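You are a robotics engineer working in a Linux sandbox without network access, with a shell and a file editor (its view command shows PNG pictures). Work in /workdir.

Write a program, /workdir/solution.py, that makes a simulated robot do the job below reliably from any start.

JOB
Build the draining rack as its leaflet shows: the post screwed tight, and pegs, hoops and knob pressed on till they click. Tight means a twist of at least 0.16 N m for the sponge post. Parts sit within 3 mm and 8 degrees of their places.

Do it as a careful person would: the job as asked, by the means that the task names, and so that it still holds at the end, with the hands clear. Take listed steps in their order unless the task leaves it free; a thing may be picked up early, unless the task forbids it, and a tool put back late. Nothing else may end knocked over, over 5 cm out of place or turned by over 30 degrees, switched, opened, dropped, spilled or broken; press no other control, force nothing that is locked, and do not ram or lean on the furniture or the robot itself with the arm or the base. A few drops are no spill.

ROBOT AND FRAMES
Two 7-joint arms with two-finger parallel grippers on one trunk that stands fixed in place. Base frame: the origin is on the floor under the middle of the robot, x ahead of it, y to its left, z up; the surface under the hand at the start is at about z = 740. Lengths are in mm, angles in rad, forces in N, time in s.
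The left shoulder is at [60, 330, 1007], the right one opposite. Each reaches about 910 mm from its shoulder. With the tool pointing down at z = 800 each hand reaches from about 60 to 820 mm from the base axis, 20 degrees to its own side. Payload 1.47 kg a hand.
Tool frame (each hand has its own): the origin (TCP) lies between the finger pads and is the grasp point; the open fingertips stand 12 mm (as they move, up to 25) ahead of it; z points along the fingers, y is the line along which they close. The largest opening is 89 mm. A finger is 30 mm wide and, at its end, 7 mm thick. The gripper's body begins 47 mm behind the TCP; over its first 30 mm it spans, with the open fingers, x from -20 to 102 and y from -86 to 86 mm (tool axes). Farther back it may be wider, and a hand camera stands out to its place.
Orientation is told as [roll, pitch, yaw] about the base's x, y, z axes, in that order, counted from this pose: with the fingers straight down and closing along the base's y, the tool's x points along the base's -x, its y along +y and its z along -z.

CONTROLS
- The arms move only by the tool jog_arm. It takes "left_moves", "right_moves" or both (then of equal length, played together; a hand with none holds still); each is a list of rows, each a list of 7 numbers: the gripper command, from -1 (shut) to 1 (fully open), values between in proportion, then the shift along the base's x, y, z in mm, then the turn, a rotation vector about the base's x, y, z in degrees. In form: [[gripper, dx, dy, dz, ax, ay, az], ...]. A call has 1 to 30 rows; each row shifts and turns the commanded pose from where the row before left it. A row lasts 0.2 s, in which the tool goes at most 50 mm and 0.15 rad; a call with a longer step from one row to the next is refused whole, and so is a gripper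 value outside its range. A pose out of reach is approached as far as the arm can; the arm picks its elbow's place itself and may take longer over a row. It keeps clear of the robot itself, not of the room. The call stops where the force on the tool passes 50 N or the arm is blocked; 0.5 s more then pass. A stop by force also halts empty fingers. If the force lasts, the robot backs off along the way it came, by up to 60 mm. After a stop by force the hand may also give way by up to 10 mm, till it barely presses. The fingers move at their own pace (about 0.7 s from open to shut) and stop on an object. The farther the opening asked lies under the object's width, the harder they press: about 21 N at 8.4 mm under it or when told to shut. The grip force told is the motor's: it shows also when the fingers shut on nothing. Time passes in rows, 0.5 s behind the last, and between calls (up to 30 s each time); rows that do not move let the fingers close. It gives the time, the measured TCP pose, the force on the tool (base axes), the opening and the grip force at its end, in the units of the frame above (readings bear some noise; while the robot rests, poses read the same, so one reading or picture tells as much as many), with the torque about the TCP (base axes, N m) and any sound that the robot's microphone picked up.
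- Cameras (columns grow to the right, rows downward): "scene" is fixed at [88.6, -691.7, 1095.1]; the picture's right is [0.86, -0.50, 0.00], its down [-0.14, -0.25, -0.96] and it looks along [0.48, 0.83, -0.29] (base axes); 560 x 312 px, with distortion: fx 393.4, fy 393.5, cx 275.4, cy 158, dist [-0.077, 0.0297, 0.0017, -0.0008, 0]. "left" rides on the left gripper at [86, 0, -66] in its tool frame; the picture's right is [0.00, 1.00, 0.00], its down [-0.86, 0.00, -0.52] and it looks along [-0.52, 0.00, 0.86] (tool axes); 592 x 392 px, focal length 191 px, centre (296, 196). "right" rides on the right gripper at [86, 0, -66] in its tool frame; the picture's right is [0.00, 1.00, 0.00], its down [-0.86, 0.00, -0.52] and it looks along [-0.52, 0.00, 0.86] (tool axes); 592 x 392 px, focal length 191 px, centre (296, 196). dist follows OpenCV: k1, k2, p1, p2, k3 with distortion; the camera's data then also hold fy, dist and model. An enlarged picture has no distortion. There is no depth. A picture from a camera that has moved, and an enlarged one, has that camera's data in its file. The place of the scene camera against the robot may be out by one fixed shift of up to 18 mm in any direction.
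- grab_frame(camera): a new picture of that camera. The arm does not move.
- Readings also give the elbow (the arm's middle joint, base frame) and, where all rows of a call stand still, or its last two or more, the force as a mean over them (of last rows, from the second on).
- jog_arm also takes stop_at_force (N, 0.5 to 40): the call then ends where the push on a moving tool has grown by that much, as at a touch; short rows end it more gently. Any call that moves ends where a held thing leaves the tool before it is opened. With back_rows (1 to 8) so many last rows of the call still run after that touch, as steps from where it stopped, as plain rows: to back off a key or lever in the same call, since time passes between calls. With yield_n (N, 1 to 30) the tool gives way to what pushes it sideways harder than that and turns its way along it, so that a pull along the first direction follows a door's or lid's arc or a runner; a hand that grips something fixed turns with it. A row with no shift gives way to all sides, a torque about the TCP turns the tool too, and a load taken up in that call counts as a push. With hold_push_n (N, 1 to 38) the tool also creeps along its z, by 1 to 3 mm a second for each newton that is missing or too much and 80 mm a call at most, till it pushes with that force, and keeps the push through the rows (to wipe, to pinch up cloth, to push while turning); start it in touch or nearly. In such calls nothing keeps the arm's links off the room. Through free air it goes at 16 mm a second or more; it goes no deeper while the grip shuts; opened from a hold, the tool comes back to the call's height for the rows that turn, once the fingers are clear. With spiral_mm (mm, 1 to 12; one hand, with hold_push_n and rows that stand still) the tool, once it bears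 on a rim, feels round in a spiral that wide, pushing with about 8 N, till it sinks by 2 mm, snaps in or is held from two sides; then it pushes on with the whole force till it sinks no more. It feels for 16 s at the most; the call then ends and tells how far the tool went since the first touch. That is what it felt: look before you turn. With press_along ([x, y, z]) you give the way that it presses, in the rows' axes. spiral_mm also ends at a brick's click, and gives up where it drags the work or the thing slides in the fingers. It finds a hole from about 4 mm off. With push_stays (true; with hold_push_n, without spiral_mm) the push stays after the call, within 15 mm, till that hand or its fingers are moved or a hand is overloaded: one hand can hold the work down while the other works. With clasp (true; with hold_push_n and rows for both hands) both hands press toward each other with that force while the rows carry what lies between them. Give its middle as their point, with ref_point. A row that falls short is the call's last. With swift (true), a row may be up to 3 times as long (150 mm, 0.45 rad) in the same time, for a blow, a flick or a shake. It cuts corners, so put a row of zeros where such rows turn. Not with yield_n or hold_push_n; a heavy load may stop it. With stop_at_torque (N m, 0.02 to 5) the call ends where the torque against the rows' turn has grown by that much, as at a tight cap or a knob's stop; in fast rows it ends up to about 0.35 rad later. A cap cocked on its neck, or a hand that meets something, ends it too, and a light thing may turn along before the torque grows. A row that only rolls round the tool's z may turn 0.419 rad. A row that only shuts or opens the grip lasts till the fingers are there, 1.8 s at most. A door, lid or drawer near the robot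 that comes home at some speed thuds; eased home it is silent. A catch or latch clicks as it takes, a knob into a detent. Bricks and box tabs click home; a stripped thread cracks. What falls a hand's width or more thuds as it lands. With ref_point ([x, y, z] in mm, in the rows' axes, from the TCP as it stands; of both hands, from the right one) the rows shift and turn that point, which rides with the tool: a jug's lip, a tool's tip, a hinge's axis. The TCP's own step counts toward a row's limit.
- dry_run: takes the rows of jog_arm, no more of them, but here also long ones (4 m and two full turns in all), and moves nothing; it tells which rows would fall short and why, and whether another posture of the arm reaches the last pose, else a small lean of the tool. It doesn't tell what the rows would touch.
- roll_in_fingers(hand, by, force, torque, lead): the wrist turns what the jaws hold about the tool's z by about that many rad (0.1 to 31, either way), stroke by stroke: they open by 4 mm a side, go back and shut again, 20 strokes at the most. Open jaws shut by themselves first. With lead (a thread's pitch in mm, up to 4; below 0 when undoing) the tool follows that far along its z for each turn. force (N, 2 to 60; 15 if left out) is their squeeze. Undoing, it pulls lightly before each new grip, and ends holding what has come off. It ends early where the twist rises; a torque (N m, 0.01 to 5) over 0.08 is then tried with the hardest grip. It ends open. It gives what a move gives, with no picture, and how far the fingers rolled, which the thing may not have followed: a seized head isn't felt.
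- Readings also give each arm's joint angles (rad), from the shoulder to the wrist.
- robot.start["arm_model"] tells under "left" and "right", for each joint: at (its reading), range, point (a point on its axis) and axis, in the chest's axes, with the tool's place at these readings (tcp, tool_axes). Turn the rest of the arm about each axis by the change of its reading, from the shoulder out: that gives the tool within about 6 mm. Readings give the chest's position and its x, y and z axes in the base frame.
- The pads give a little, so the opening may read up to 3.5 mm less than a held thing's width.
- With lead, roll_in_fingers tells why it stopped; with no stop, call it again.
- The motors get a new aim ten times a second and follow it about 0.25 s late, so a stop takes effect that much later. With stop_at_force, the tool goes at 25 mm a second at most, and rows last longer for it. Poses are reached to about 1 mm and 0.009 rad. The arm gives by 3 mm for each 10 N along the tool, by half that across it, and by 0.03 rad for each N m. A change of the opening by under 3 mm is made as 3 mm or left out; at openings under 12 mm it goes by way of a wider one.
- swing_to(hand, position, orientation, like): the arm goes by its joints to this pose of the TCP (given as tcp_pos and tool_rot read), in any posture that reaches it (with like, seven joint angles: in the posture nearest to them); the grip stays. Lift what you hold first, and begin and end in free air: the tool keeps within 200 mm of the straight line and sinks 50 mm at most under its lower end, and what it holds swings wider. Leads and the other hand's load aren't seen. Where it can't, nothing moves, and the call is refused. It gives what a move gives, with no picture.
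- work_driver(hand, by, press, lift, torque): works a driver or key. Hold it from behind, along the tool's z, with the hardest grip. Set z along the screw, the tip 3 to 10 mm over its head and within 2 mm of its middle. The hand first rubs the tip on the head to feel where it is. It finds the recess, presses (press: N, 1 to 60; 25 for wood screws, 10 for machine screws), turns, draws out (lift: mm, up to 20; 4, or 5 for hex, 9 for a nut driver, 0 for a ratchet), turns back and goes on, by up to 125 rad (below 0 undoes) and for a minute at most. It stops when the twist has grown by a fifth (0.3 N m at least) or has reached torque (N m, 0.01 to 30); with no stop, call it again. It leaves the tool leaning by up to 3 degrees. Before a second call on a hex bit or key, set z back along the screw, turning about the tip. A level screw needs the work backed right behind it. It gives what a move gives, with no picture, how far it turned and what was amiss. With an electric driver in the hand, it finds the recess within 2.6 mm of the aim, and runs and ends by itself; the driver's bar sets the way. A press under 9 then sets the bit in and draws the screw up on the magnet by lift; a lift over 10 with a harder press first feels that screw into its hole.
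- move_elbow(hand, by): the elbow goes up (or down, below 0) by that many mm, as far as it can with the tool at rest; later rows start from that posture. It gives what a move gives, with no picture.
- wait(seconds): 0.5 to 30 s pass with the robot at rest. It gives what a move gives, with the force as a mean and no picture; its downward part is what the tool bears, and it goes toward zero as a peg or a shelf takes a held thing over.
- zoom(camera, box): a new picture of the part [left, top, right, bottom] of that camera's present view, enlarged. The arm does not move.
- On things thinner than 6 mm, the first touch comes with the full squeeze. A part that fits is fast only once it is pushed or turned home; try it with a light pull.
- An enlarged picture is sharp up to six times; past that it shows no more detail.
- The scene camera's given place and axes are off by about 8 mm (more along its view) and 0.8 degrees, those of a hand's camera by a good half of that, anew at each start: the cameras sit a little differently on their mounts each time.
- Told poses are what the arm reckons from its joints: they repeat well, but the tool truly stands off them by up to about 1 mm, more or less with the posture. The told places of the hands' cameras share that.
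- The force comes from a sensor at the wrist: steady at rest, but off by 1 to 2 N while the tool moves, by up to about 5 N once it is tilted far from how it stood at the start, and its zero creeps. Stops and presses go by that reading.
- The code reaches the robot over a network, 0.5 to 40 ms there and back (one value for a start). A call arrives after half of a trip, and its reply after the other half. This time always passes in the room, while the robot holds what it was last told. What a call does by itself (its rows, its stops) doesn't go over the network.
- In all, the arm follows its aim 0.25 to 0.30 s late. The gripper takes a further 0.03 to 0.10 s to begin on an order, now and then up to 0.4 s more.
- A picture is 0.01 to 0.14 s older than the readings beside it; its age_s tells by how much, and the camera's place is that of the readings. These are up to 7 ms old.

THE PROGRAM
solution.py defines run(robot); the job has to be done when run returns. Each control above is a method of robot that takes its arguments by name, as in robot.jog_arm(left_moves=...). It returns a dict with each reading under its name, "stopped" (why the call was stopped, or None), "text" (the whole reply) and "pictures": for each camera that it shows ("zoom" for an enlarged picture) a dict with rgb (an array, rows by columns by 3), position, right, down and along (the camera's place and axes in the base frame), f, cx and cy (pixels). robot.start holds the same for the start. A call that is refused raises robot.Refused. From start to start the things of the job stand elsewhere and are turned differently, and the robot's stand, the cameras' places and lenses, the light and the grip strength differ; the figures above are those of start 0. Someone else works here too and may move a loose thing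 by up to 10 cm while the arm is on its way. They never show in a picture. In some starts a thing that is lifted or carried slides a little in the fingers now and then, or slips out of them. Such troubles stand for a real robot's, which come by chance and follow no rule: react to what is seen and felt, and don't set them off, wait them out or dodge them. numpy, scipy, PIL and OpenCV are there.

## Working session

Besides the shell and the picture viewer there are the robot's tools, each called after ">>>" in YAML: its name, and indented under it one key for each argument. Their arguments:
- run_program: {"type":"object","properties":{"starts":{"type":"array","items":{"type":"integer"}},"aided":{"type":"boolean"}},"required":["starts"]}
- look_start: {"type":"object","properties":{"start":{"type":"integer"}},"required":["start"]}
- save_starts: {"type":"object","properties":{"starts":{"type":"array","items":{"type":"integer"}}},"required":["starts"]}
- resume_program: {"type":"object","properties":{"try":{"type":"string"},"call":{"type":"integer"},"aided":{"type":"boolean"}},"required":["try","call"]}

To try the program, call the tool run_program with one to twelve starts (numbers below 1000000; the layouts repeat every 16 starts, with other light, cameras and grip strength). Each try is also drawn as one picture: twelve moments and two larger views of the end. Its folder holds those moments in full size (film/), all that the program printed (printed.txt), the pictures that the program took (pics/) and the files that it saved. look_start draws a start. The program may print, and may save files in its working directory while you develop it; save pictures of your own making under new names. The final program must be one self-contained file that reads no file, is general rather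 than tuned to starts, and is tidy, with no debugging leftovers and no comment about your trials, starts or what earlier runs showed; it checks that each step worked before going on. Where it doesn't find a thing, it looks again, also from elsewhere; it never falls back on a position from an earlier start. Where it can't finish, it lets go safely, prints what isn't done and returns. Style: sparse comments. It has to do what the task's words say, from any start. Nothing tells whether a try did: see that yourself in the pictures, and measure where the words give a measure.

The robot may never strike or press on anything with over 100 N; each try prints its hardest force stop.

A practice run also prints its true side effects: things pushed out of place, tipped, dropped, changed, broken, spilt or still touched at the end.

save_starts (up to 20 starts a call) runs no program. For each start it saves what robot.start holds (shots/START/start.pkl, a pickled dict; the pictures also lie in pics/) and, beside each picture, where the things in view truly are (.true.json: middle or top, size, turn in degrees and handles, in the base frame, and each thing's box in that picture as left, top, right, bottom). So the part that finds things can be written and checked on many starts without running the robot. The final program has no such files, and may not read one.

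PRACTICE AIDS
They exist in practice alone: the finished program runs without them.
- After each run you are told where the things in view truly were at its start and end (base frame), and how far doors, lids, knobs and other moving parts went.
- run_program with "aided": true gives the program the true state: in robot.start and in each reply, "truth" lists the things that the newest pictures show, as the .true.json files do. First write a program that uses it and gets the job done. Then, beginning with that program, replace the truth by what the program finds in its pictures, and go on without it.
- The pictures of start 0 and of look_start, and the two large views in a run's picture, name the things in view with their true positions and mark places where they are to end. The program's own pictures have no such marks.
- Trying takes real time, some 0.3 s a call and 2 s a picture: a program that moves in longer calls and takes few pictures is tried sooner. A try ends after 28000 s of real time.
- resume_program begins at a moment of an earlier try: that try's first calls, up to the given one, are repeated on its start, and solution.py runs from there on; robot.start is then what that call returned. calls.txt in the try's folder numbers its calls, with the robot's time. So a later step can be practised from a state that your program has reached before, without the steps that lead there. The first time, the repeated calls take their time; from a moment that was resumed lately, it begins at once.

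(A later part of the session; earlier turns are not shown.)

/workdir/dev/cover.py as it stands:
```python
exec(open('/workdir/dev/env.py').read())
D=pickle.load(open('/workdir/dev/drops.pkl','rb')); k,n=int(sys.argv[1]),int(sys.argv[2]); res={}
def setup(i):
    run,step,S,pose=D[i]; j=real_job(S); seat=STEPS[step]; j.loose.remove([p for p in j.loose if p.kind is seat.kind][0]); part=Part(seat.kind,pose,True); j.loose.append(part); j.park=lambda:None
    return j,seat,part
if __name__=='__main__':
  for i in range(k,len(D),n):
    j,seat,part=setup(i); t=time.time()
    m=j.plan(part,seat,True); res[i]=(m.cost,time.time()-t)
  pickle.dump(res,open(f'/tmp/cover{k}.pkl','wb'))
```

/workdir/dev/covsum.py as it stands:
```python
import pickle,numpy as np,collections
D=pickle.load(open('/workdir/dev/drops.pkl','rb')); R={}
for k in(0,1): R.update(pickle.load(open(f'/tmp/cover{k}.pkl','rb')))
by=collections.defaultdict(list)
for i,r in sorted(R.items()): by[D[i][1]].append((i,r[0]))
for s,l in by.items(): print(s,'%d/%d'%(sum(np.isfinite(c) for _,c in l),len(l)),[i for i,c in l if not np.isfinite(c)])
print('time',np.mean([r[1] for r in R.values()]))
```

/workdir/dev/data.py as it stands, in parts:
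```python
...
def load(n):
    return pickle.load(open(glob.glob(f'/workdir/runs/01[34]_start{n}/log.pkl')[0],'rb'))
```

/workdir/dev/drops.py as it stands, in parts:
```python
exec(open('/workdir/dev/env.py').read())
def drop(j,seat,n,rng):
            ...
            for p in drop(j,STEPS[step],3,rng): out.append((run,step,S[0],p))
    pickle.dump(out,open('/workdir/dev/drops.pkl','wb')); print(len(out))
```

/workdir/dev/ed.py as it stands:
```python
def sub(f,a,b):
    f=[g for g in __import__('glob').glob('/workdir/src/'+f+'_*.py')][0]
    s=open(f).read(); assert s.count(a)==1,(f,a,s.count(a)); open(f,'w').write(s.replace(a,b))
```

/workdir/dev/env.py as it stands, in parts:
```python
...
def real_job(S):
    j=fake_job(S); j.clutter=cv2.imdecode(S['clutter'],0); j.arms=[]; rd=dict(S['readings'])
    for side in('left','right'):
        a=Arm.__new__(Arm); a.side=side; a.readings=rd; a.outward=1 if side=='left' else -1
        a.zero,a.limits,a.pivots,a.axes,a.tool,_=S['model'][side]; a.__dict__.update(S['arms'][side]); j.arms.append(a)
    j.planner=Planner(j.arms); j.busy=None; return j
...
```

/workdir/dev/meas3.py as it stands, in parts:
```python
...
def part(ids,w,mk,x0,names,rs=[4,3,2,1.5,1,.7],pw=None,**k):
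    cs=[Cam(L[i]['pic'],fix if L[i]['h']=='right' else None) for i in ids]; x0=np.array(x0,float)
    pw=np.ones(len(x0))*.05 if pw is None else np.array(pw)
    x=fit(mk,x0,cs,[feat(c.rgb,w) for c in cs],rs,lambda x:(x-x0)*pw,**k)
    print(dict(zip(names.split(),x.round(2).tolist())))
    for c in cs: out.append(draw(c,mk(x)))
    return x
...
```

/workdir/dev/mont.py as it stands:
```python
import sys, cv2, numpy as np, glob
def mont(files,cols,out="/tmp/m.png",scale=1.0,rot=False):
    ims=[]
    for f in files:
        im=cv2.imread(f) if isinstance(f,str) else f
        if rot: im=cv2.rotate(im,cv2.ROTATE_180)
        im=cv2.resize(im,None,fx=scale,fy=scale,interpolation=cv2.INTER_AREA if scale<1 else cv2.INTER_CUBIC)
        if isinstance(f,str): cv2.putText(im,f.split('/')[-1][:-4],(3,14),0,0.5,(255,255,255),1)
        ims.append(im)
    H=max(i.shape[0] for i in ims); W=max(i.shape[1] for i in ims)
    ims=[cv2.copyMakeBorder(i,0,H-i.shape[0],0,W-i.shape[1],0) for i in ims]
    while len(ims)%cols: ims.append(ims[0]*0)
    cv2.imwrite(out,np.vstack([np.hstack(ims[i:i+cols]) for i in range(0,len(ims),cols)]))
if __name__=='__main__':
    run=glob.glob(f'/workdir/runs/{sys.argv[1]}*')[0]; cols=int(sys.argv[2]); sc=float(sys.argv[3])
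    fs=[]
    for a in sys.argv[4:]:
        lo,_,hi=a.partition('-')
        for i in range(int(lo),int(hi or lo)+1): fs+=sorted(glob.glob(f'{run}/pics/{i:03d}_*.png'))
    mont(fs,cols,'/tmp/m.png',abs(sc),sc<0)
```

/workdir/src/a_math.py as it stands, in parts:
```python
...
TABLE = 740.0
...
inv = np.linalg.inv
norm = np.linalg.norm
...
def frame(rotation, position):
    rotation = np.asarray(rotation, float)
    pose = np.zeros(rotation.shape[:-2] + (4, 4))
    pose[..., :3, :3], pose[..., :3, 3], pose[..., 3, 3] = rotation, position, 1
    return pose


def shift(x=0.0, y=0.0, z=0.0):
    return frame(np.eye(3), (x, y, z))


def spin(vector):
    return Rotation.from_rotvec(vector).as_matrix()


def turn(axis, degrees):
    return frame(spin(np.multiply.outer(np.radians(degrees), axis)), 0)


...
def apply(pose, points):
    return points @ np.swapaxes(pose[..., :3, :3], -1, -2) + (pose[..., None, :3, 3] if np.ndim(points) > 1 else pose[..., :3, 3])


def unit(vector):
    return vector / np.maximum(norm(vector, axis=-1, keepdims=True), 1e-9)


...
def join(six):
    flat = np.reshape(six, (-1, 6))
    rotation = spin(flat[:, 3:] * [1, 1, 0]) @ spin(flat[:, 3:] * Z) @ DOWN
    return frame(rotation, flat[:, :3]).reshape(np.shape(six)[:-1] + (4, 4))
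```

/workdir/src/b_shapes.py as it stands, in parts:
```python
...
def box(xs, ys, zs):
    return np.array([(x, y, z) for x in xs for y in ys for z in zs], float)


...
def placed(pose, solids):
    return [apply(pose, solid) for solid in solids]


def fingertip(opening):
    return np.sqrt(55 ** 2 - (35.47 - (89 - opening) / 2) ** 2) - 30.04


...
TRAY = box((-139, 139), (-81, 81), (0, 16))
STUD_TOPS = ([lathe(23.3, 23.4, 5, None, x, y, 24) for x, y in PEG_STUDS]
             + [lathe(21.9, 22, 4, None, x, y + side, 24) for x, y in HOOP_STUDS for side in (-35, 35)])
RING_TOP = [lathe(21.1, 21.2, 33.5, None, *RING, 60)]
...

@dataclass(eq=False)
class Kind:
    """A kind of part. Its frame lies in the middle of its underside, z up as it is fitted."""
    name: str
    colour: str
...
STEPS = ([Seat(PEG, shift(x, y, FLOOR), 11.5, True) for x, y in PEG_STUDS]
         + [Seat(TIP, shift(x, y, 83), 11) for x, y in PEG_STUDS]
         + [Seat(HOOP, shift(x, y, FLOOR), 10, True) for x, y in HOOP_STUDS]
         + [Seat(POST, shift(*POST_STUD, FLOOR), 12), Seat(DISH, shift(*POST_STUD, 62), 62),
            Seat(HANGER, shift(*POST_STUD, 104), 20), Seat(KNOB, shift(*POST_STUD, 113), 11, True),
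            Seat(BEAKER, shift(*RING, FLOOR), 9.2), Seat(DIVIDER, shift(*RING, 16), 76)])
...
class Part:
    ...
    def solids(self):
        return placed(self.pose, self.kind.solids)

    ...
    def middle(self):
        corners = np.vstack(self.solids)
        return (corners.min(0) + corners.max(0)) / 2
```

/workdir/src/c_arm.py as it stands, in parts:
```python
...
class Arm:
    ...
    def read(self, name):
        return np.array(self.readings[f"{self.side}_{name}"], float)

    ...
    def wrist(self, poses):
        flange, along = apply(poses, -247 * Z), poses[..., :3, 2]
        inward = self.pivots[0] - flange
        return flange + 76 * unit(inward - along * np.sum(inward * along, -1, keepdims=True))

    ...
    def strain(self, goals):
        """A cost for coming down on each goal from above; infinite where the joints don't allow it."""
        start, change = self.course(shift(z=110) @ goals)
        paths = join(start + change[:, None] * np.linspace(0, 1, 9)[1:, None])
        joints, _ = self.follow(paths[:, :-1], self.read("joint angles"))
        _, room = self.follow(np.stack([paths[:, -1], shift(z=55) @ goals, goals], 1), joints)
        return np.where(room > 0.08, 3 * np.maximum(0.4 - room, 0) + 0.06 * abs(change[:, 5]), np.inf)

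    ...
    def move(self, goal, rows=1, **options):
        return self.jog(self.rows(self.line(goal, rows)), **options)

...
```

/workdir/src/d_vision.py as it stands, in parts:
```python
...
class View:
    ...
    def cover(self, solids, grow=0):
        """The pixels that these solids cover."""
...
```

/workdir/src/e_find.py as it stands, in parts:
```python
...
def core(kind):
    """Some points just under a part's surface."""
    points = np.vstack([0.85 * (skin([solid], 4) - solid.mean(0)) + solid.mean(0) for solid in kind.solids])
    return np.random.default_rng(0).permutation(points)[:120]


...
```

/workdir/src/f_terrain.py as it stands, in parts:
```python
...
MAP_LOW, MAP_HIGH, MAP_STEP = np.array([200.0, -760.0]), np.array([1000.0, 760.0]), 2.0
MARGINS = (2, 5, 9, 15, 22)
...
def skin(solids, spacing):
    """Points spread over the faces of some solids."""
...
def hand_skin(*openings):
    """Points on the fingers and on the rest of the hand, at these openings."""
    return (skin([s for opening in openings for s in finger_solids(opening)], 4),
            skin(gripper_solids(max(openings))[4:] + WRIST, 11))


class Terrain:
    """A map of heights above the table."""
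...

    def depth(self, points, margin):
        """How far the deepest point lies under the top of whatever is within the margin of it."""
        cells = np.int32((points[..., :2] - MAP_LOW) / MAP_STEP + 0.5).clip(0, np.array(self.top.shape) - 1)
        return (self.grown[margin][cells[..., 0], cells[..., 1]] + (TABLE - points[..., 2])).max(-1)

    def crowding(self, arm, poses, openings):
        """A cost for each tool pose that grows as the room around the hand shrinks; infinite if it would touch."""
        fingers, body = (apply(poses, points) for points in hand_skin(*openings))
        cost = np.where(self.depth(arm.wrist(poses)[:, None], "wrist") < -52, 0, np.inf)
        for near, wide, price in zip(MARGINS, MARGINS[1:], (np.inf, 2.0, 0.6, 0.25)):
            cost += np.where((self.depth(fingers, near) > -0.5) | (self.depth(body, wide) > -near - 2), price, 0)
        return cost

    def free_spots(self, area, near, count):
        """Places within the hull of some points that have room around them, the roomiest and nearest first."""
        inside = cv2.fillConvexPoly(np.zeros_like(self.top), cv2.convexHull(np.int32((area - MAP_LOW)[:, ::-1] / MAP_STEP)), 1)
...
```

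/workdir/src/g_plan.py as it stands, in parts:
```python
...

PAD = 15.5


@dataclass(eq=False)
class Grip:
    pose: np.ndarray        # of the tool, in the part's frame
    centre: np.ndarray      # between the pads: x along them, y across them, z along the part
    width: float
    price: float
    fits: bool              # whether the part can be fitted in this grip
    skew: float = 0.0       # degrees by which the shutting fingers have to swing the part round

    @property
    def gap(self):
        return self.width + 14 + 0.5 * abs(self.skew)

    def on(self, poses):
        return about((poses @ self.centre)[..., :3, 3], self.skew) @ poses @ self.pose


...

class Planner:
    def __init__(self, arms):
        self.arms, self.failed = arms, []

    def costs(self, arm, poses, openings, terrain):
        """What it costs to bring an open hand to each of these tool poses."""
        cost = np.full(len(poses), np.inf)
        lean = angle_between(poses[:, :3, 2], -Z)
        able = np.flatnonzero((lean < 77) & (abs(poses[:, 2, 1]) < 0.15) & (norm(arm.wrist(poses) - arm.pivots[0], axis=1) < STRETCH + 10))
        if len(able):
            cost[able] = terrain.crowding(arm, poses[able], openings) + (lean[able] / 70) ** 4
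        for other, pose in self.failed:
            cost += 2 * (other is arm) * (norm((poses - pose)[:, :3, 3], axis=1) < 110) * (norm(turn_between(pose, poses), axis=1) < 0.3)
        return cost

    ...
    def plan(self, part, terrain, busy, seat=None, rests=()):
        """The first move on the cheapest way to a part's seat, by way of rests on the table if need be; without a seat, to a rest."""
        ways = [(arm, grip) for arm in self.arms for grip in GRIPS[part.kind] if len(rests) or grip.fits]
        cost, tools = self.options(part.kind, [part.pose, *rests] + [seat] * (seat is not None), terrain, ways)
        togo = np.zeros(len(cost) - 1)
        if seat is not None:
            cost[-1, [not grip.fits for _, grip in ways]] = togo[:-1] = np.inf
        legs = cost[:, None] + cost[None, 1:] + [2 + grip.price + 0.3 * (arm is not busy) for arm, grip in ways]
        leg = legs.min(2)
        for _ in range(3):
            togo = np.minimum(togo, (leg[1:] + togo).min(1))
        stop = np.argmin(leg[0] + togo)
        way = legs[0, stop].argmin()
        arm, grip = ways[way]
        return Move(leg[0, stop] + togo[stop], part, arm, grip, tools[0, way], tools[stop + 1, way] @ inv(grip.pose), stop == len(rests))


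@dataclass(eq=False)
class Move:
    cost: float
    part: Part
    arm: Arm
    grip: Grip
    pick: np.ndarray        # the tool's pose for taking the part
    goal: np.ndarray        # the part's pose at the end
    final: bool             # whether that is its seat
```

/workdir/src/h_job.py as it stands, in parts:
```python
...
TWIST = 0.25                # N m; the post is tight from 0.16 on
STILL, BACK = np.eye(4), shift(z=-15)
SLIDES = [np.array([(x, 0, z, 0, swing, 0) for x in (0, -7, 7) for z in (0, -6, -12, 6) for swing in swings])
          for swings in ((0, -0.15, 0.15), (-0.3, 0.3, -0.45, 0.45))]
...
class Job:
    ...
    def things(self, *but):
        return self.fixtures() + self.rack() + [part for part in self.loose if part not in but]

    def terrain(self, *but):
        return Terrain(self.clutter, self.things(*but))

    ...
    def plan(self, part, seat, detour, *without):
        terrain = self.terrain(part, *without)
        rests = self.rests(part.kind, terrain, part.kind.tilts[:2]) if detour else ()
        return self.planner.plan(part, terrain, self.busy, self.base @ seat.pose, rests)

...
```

```bash
cd /workdir && python3 - <<'E'
exec(open('/workdir/dev/ed.py').read())
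sub('g','''    skew: float = 0.0       # degrees by which the shutting fingers have to swing the part round

    @property
    def gap(self):
        return self.width + 14 + 0.5 * abs(self.skew)
''','''    skew: float = 0.0       # degrees by which the shutting fingers have to swing the part round
    play: float = 14.0      # how much wider than the part the fingers open

    @property
    def gap(self):
        return self.width + self.play + 0.5 * abs(self.skew)
''')
sub('g','''class Planner:
''','''def shifts(places):
    return frame(np.broadcast_to(np.eye(3), (len(places), 3, 3)), places)


def pinches(kind, count, dice):
    """Random lines along which a part can be pinched, across its round pieces or from end to end: frames (y along it) and width."""
    for solid in kind.solids:
        rings = solid.reshape(2, -1, 3)
        start, end = rings.mean(1)
        length, radius = norm(end - start), norm(rings - rings.mean(1, keepdims=True), axis=2).mean()
        if len(solid) > 8 and length > 6:
            axes = frame(Rotation.align_vectors([end - start], [Z])[0].as_matrix(), start) @ turn(Z, dice.uniform(0, 360, count))
            yield axes @ shifts(np.outer(dice.uniform(2, length - 2, count), Z)), 2 * radius
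    if kind.mouth and kind.height < 25:
        places = np.outer(dice.uniform(0, np.max(kind.solids[0][:, 0]) - 3, count), X) + kind.height / 2 * Z
        yield turn(Z, dice.uniform(0, 360, count)) @ shifts(places) @ turn(X, 90), kind.height


class Planner:
''')
sub('g','''    def costs(self, arm, poses, openings, terrain):''','''    def costs(self, arm, poses, openings, terrain, cant=0.15):''')
sub('g','''(abs(poses[:, 2, 1]) < 0.15)''','''(abs(poses[:, 2, 1]) < cant)''')
sub('g','''        return Move(leg[0, stop] + togo[stop], part, arm, grip, tools[0, way], tools[stop + 1, way] @ inv(grip.pose), stop == len(rests))
''','''        return Move(leg[0, stop] + togo[stop], part, arm, grip, tools[0, way], tools[stop + 1, way] @ inv(grip.pose), stop == len(rests))

    def improvise(self, part, terrain):
        """The best of many random grips for lifting a part out of a tight place, if any of them fits."""
        dice, points, moves = np.random.default_rng(len(self.failed)), skin(part.solids, 2 + part.kind.height / 30), []
        count = 60000 // (len(part.kind.solids) + 1)
        for centres, width in pinches(part.kind, count, dice):
            centres = part.pose @ centres @ turn(Y, dice.uniform(0, 360, count))
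            out, bite, tip = dice.uniform(-13, 13, count), dice.uniform(2.5, 10, count), fingertip(width)
            tools, openings = centres @ shifts(np.c_[out, 0 * out, bite - tip]), (round(width), round(width + 8))
            price = 0.02 * norm(centres[:, :3, 3] - part.middle, axis=1) - 0.15 * bite + 0.03 * abs(out) + 3 * abs(tools[:, 2, 1])
            for arm in self.arms:
                cost = price + self.costs(arm, tools, openings, terrain, 0.6)
                best = np.argsort(cost)[:min(300, np.isfinite(cost).sum())]
                x, y, z = np.moveaxis(apply(inv(tools[best]), points), -1, 0)
                best = best[~((abs(x) < PAD + 2) & (z < tip + 1.5) & (abs(y) > width / 2 + 1.2) | (z < -34)).any(1)]
                if len(best):
                    cost = cost[best] + terrain.crowding(arm, tools[best] @ BACK, openings) + arm.strain(tools[best])
                    tool, centre = tools[best[cost.argmin()]], centres[best[cost.argmin()]]
                    grip = Grip(inv(part.pose) @ tool, inv(part.pose) @ centre, width, 0, False, play=8)
                    moves.append(Move(cost.min(), part, arm, grip, tool, None, False))
        return min((move for move in moves if np.isfinite(move.cost)), key=lambda move: move.cost, default=None)
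''')
sub('g','PAD = 15.5\n','PAD = 15.5\nSTILL, BACK = np.eye(4), shift(z=-15)\n')
sub('h','STILL, BACK = np.eye(4), shift(z=-15)\n','')
sub('f','''        fingers, body = (apply(poses, points) for points in hand_skin(*openings))
        cost = np.where(self.depth(arm.wrist(poses)[:, None], "wrist") < -52, 0, np.inf)
        for near, wide, price in zip(MARGINS, MARGINS[1:], (np.inf, 2.0, 0.6, 0.25)):
            cost += np.where((self.depth(fingers, near) > -0.5) | (self.depth(body, wide) > -near - 2), price, 0)
        return cost
''','''        cost = np.where(self.depth(arm.wrist(poses)[:, None], "wrist") < -52, 0, np.inf)
        for near, wide, price, step in ((2, 5, np.inf, 12), *zip(MARGINS, MARGINS[1:], (np.inf, 2.0, 0.6, 0.25), (1,) * 4)):
            free = np.isfinite(cost)
            fingers, body = (apply(poses[free], points[::step]) for points in hand_skin(*openings))
            cost[free] += np.where((self.depth(fingers, near) > -0.5) | (self.depth(body, wide) > -near - 2), price, 0)
        return cost
''')
s=open('/workdir/dev/cover.py').read()
s=s.replace("m=j.plan(part,seat,True); res[i]=(m.cost,time.time()-t)","m=j.planner.improvise(part,j.terrain(part)); res[i]=(m.cost if m else j.plan(part,seat,True).cost,time.time()-t)")
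open('/workdir/dev/cover.py','w').write(s)
E
export OMP_NUM_THREADS=1; time (timeout 570 python3 dev/cover.py 0 2 & timeout 570 python3 dev/cover.py 1 2; wait); python3 dev/covsum.py
```

```text
1 15/21 [0, 67, 68, 99, 198, 199]
3 18/21 [3, 136, 201]
5 4/18 [6, 7, 39, 40, 41, 72, 73, 105, 107, 138, 139, 140, 171, 173]
7 11/18 [9, 10, 75, 77, 110, 142, 143]
10 17/18 [46]
12 17/18 [49]
13 14/18 [18, 52, 117, 150]
14 4/18 [21, 22, 54, 55, 56, 87, 88, 89, 120, 121, 122, 153, 154, 188]
15 8/18 [24, 57, 59, 91, 92, 123, 124, 157, 189, 190]
16 18/18 []
17 14/18 [129, 164, 195, 196]
time 0.8290668807777704
real	1m25.691s
user	2m36.961s
sys	0m10.026s
```

```bash
cd /workdir && cat > dev/covplot.py <<'E'
exec(open('/workdir/dev/env.py').read())
D=pickle.load(open('/workdir/dev/drops.pkl','rb')); R={}
for k in(0,1): R.update(pickle.load(open(f'/tmp/cover{k}.pkl','rb')))
ims=[]
for steps in((1,3),(5,7),(10,12),(13,),(14,),(15,)):
    im=np.full((420,560,3),255,np.uint8); px=lambda p:np.int32(p[:,:2]*(1.5,-1.5)+(280,240))
    for s in [TRAY]+STUD_TOPS+RING_TOP+[q for seat in STEPS[:steps[0]] for q in placed(seat.pose,seat.kind.solids)]: cv2.polylines(im,[cv2.convexHull(px(s))],True,(120,120,120))
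    for i,r in R.items():
        run,step,S,pose=D[i]
        if step in steps:
            p=Part(STEPS[step].kind,inv(S['base'])@pose); ok=np.isfinite(r[0])
            if ok: cv2.circle(im,tuple(px(p.middle[None])[0].tolist()),3,(0,160,0),-1); continue
            for s in p.solids: cv2.polylines(im,[cv2.convexHull(px(s))],True,(0,0,255))
            cv2.putText(im,'%d'%i,tuple(px(p.middle[None])[0].tolist()),0,.4,(255,0,0))
    ims.append(im)
mont(ims,3)
E
python3 dev/covplot.py
```

```text
(no output)
```

View /tmp/m.png

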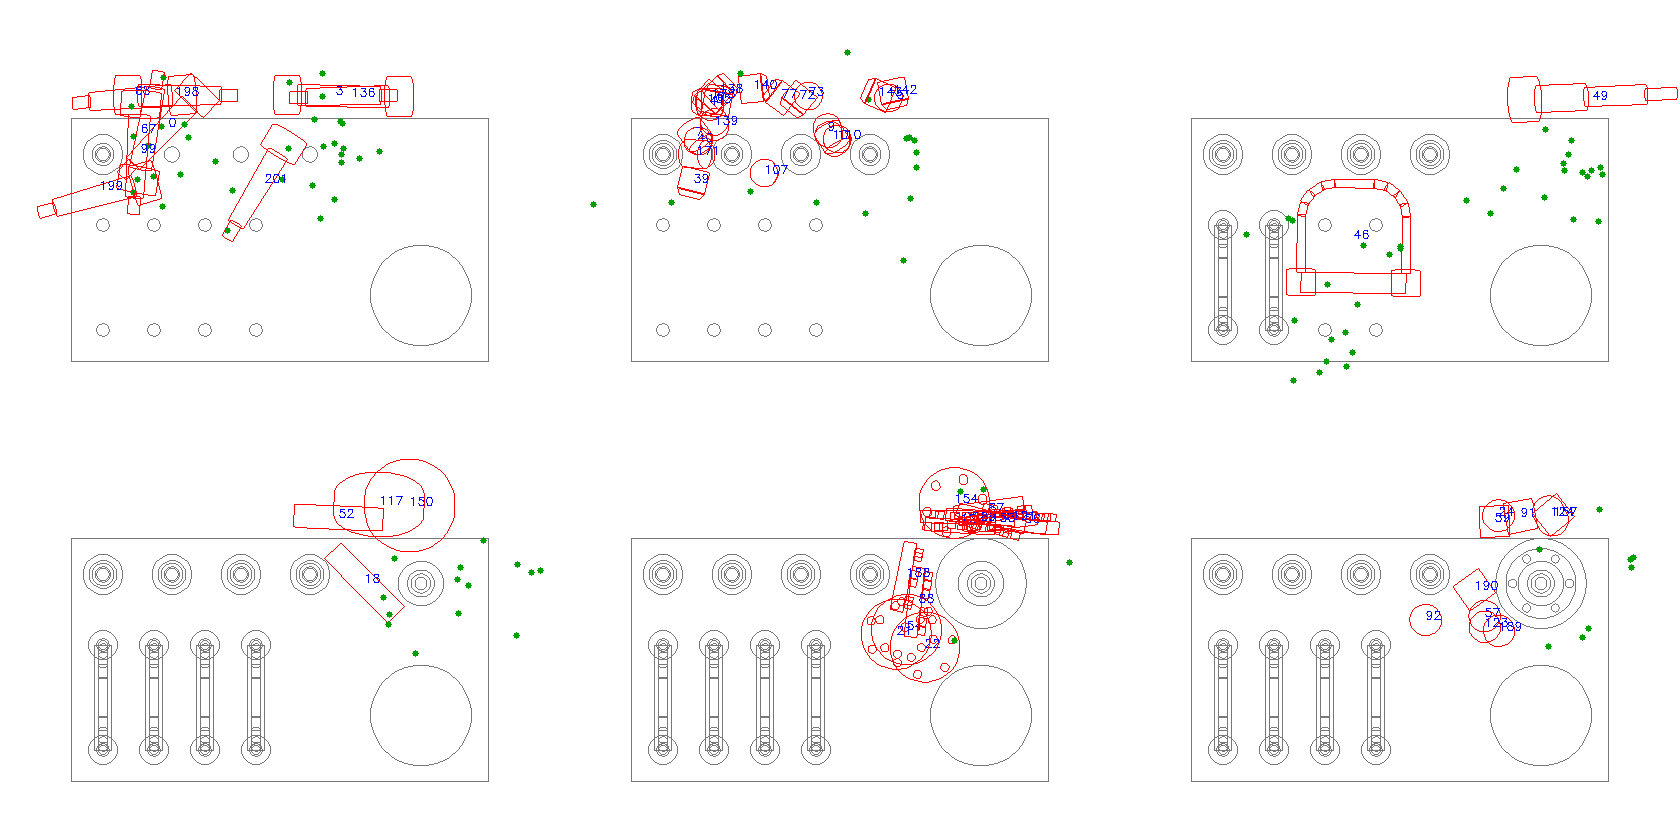

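```bash
cd /workdir && python3 - <<'E'
exec(open('/workdir/dev/ed.py').read())
sub('g','''

@dataclass(eq=False)
class Move:''','''
    def stroke(self, part, terrain, ground):
        """How the shut fingertips can rake a part towards more room, if they can: the arm, its first pose and the way."""
        dice, count, top = np.random.default_rng(len(self.failed)), 30000, np.vstack(part.solids)[:, 2].max()
        ways = np.arange(0, 71, 5)[:, None, None] * spin(np.outer(np.arange(24) * np.pi / 12, Z))[:, 0]
        points = apply(part.pose, core(part.kind))
        stuck = (ground.depth((points + ways[:, :, None])[..., None, :], 0) > 2).mean(2)
        gain = terrain.room(part.middle + ways, top + 15) - 0.1 * ways[..., 0]
        gain = np.where(np.maximum.accumulate(stuck) < stuck[0] + 0.04, gain - gain[0], 0)
        pick = dice.integers(24, size=count)
        ways, gain = ways[gain.argmax(0), np.arange(24)][pick], gain.max(0)[pick]
        rear = ((part.middle - points) @ unit(ways).T).max(0)
        behind, down = dice.uniform(0.4 * rear, rear + 10), dice.uniform(2, 16, count)
        tools = join(np.c_[np.zeros((count, 3)), dice.uniform(-1.1, 1.1, (count, 2)), dice.uniform(-np.pi, np.pi, count)])
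        corners = apply(tools, box((-14.5, 14.5), (-6, 6), [fingertip(0)]))
        tools[:, :3, 3] = part.middle * (1, 1, 0) + np.outer(top - down, Z) - unit(ways) * behind[:, None]
        tools[:, :3, 3] -= corners[np.arange(count), corners[..., 2].argmin(1)]
        ways, strokes = ways + unit(ways) * np.maximum(behind - rear, 0)[:, None], []
        for arm in self.arms:
            cost = np.where(gain > 5, -0.25 * gain - 0.4 * down, np.inf)
            for share in np.linspace(0, 1, 5):
                free = np.isfinite(cost)
                cost[free] += self.costs(arm, shifts(share * ways[free]) @ tools[free], (0,), terrain, 1) / 3
            best = np.argsort(cost)[:min(100, np.isfinite(cost).sum())]
            if len(best):
                cost = cost[best] + arm.strain(tools[best]) + arm.strain(shifts(ways[best]) @ tools[best])
                strokes.append((cost.min(), arm, tools[best[cost.argmin()]], ways[best[cost.argmin()]]))
        return min((stroke for stroke in strokes if np.isfinite(stroke[0])), key=lambda stroke: stroke[0], default=[None])[1:]


@dataclass(eq=False)
class Move:''')
sub('f','''    def depth(self, points, margin):
        """How far the deepest point lies under the top of whatever is within the margin of it."""
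        cells = np.int32((points[..., :2] - MAP_LOW) / MAP_STEP + 0.5).clip(0, np.array(self.top.shape) - 1)
        return (self.grown[margin][cells[..., 0], cells[..., 1]] + (TABLE - points[..., 2])).max(-1)
''','''    def cells(self, points):
        cells = np.int32((points[..., :2] - MAP_LOW) / MAP_STEP + 0.5).clip(0, np.array(self.top.shape) - 1)
        return cells[..., 0], cells[..., 1]

    def depth(self, points, margin):
        """How far the deepest point lies under the top of whatever is within the margin of it."""
        return (self.grown[margin][self.cells(points)] + (TABLE - points[..., 2])).max(-1)

    def room(self, points, level):
        """How far each point is from whatever rises above a level, up to a hand's width."""
        return np.minimum(cv2.distanceTransform(np.uint8(self.top < level - TABLE), cv2.DIST_L2, 3)[self.cells(points)] * MAP_STEP, 80)
''')
open('/workdir/dev/cover.py','w').write('''exec(open('/workdir/dev/env.py').read())
D=pickle.load(open('/workdir/dev/drops.pkl','rb')); k,n=int(sys.argv[1]),int(sys.argv[2]); res={}
for i in range(k,len(D),n):
    run,step,S,pose=D[i]; j=real_job(S); seat=STEPS[step]; j.loose.remove([p for p in j.loose if p.kind is seat.kind][0]); part=Part(seat.kind,pose,True); j.loose.append(part)
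    t=time.time(); how=''; c=np.inf
    for _ in range(4):
        m=j.planner.improvise(part,j.terrain(part)); c=m.cost if m else j.plan(part,seat,True).cost
        if np.isfinite(c): break
        s=j.planner.stroke(part,j.terrain(part),Terrain(j.clutter,[p for p in j.things(part) if p.pose[2,3]<TABLE+50]))
        gap=part.middle[0]>j.base[0,3]+81
        if s and not(gap and norm(s[2])<30): part.pose=shift(*s[2]*.85)@part.pose; how+='r'
        elif part.middle[0]>j.base[0,3]:
            j.base=shift(-45)@j.base; how+='d'
            if not gap: part.pose=shift(-45)@part.pose
        else: break
    res[i]=(c,time.time()-t,how)
pickle.dump(res,open(f'/tmp/cover{k}.pkl','wb'))
''')
s=open('/workdir/dev/covsum.py').read()
s=s.replace("(i,r[0])","(i,r[0],r[2])").replace("for _,c in l","for _,c,_ in l").replace("[i for i,c in l if not np.isfinite(c)]","' '.join(h for i,c,h in l if np.isfinite(c) and h),'FAIL',' '.join(f'{i}{h}' for i,c,h in l if not np.isfinite(c))")
open('/workdir/dev/covsum.py','w').write(s)
E
export OMP_NUM_THREADS=1; time (timeout 570 python3 dev/cover.py 0 2 & timeout 570 python3 dev/cover.py 1 2; wait); python3 dev/covsum.py
```

```text
1 20/21 r r r drd r FAIL 68drrd
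3 21/21 drd drd r FAIL 
5 15/18 d r d drd dr d r dr dd drd r FAIL 7dddr 40dddd 171
7 15/18 d ddr dr dr FAIL 9ddrr 10dddr 110dddd
10 18/18 rr FAIL 
12 18/18 r FAIL 
13 18/18 r d d r FAIL 
14 17/18 r r rr dr r dr rr d d r d r d FAIL 188
15 16/18 d r ddr dd r r dr dr FAIL 189 190
16 18/18  FAIL 
17 15/18 r FAIL 129rr 195rr 196rddd
time 1.9686350541956283
real	3m22.723s
user	6m10.707s
sys	0m22.735s
```

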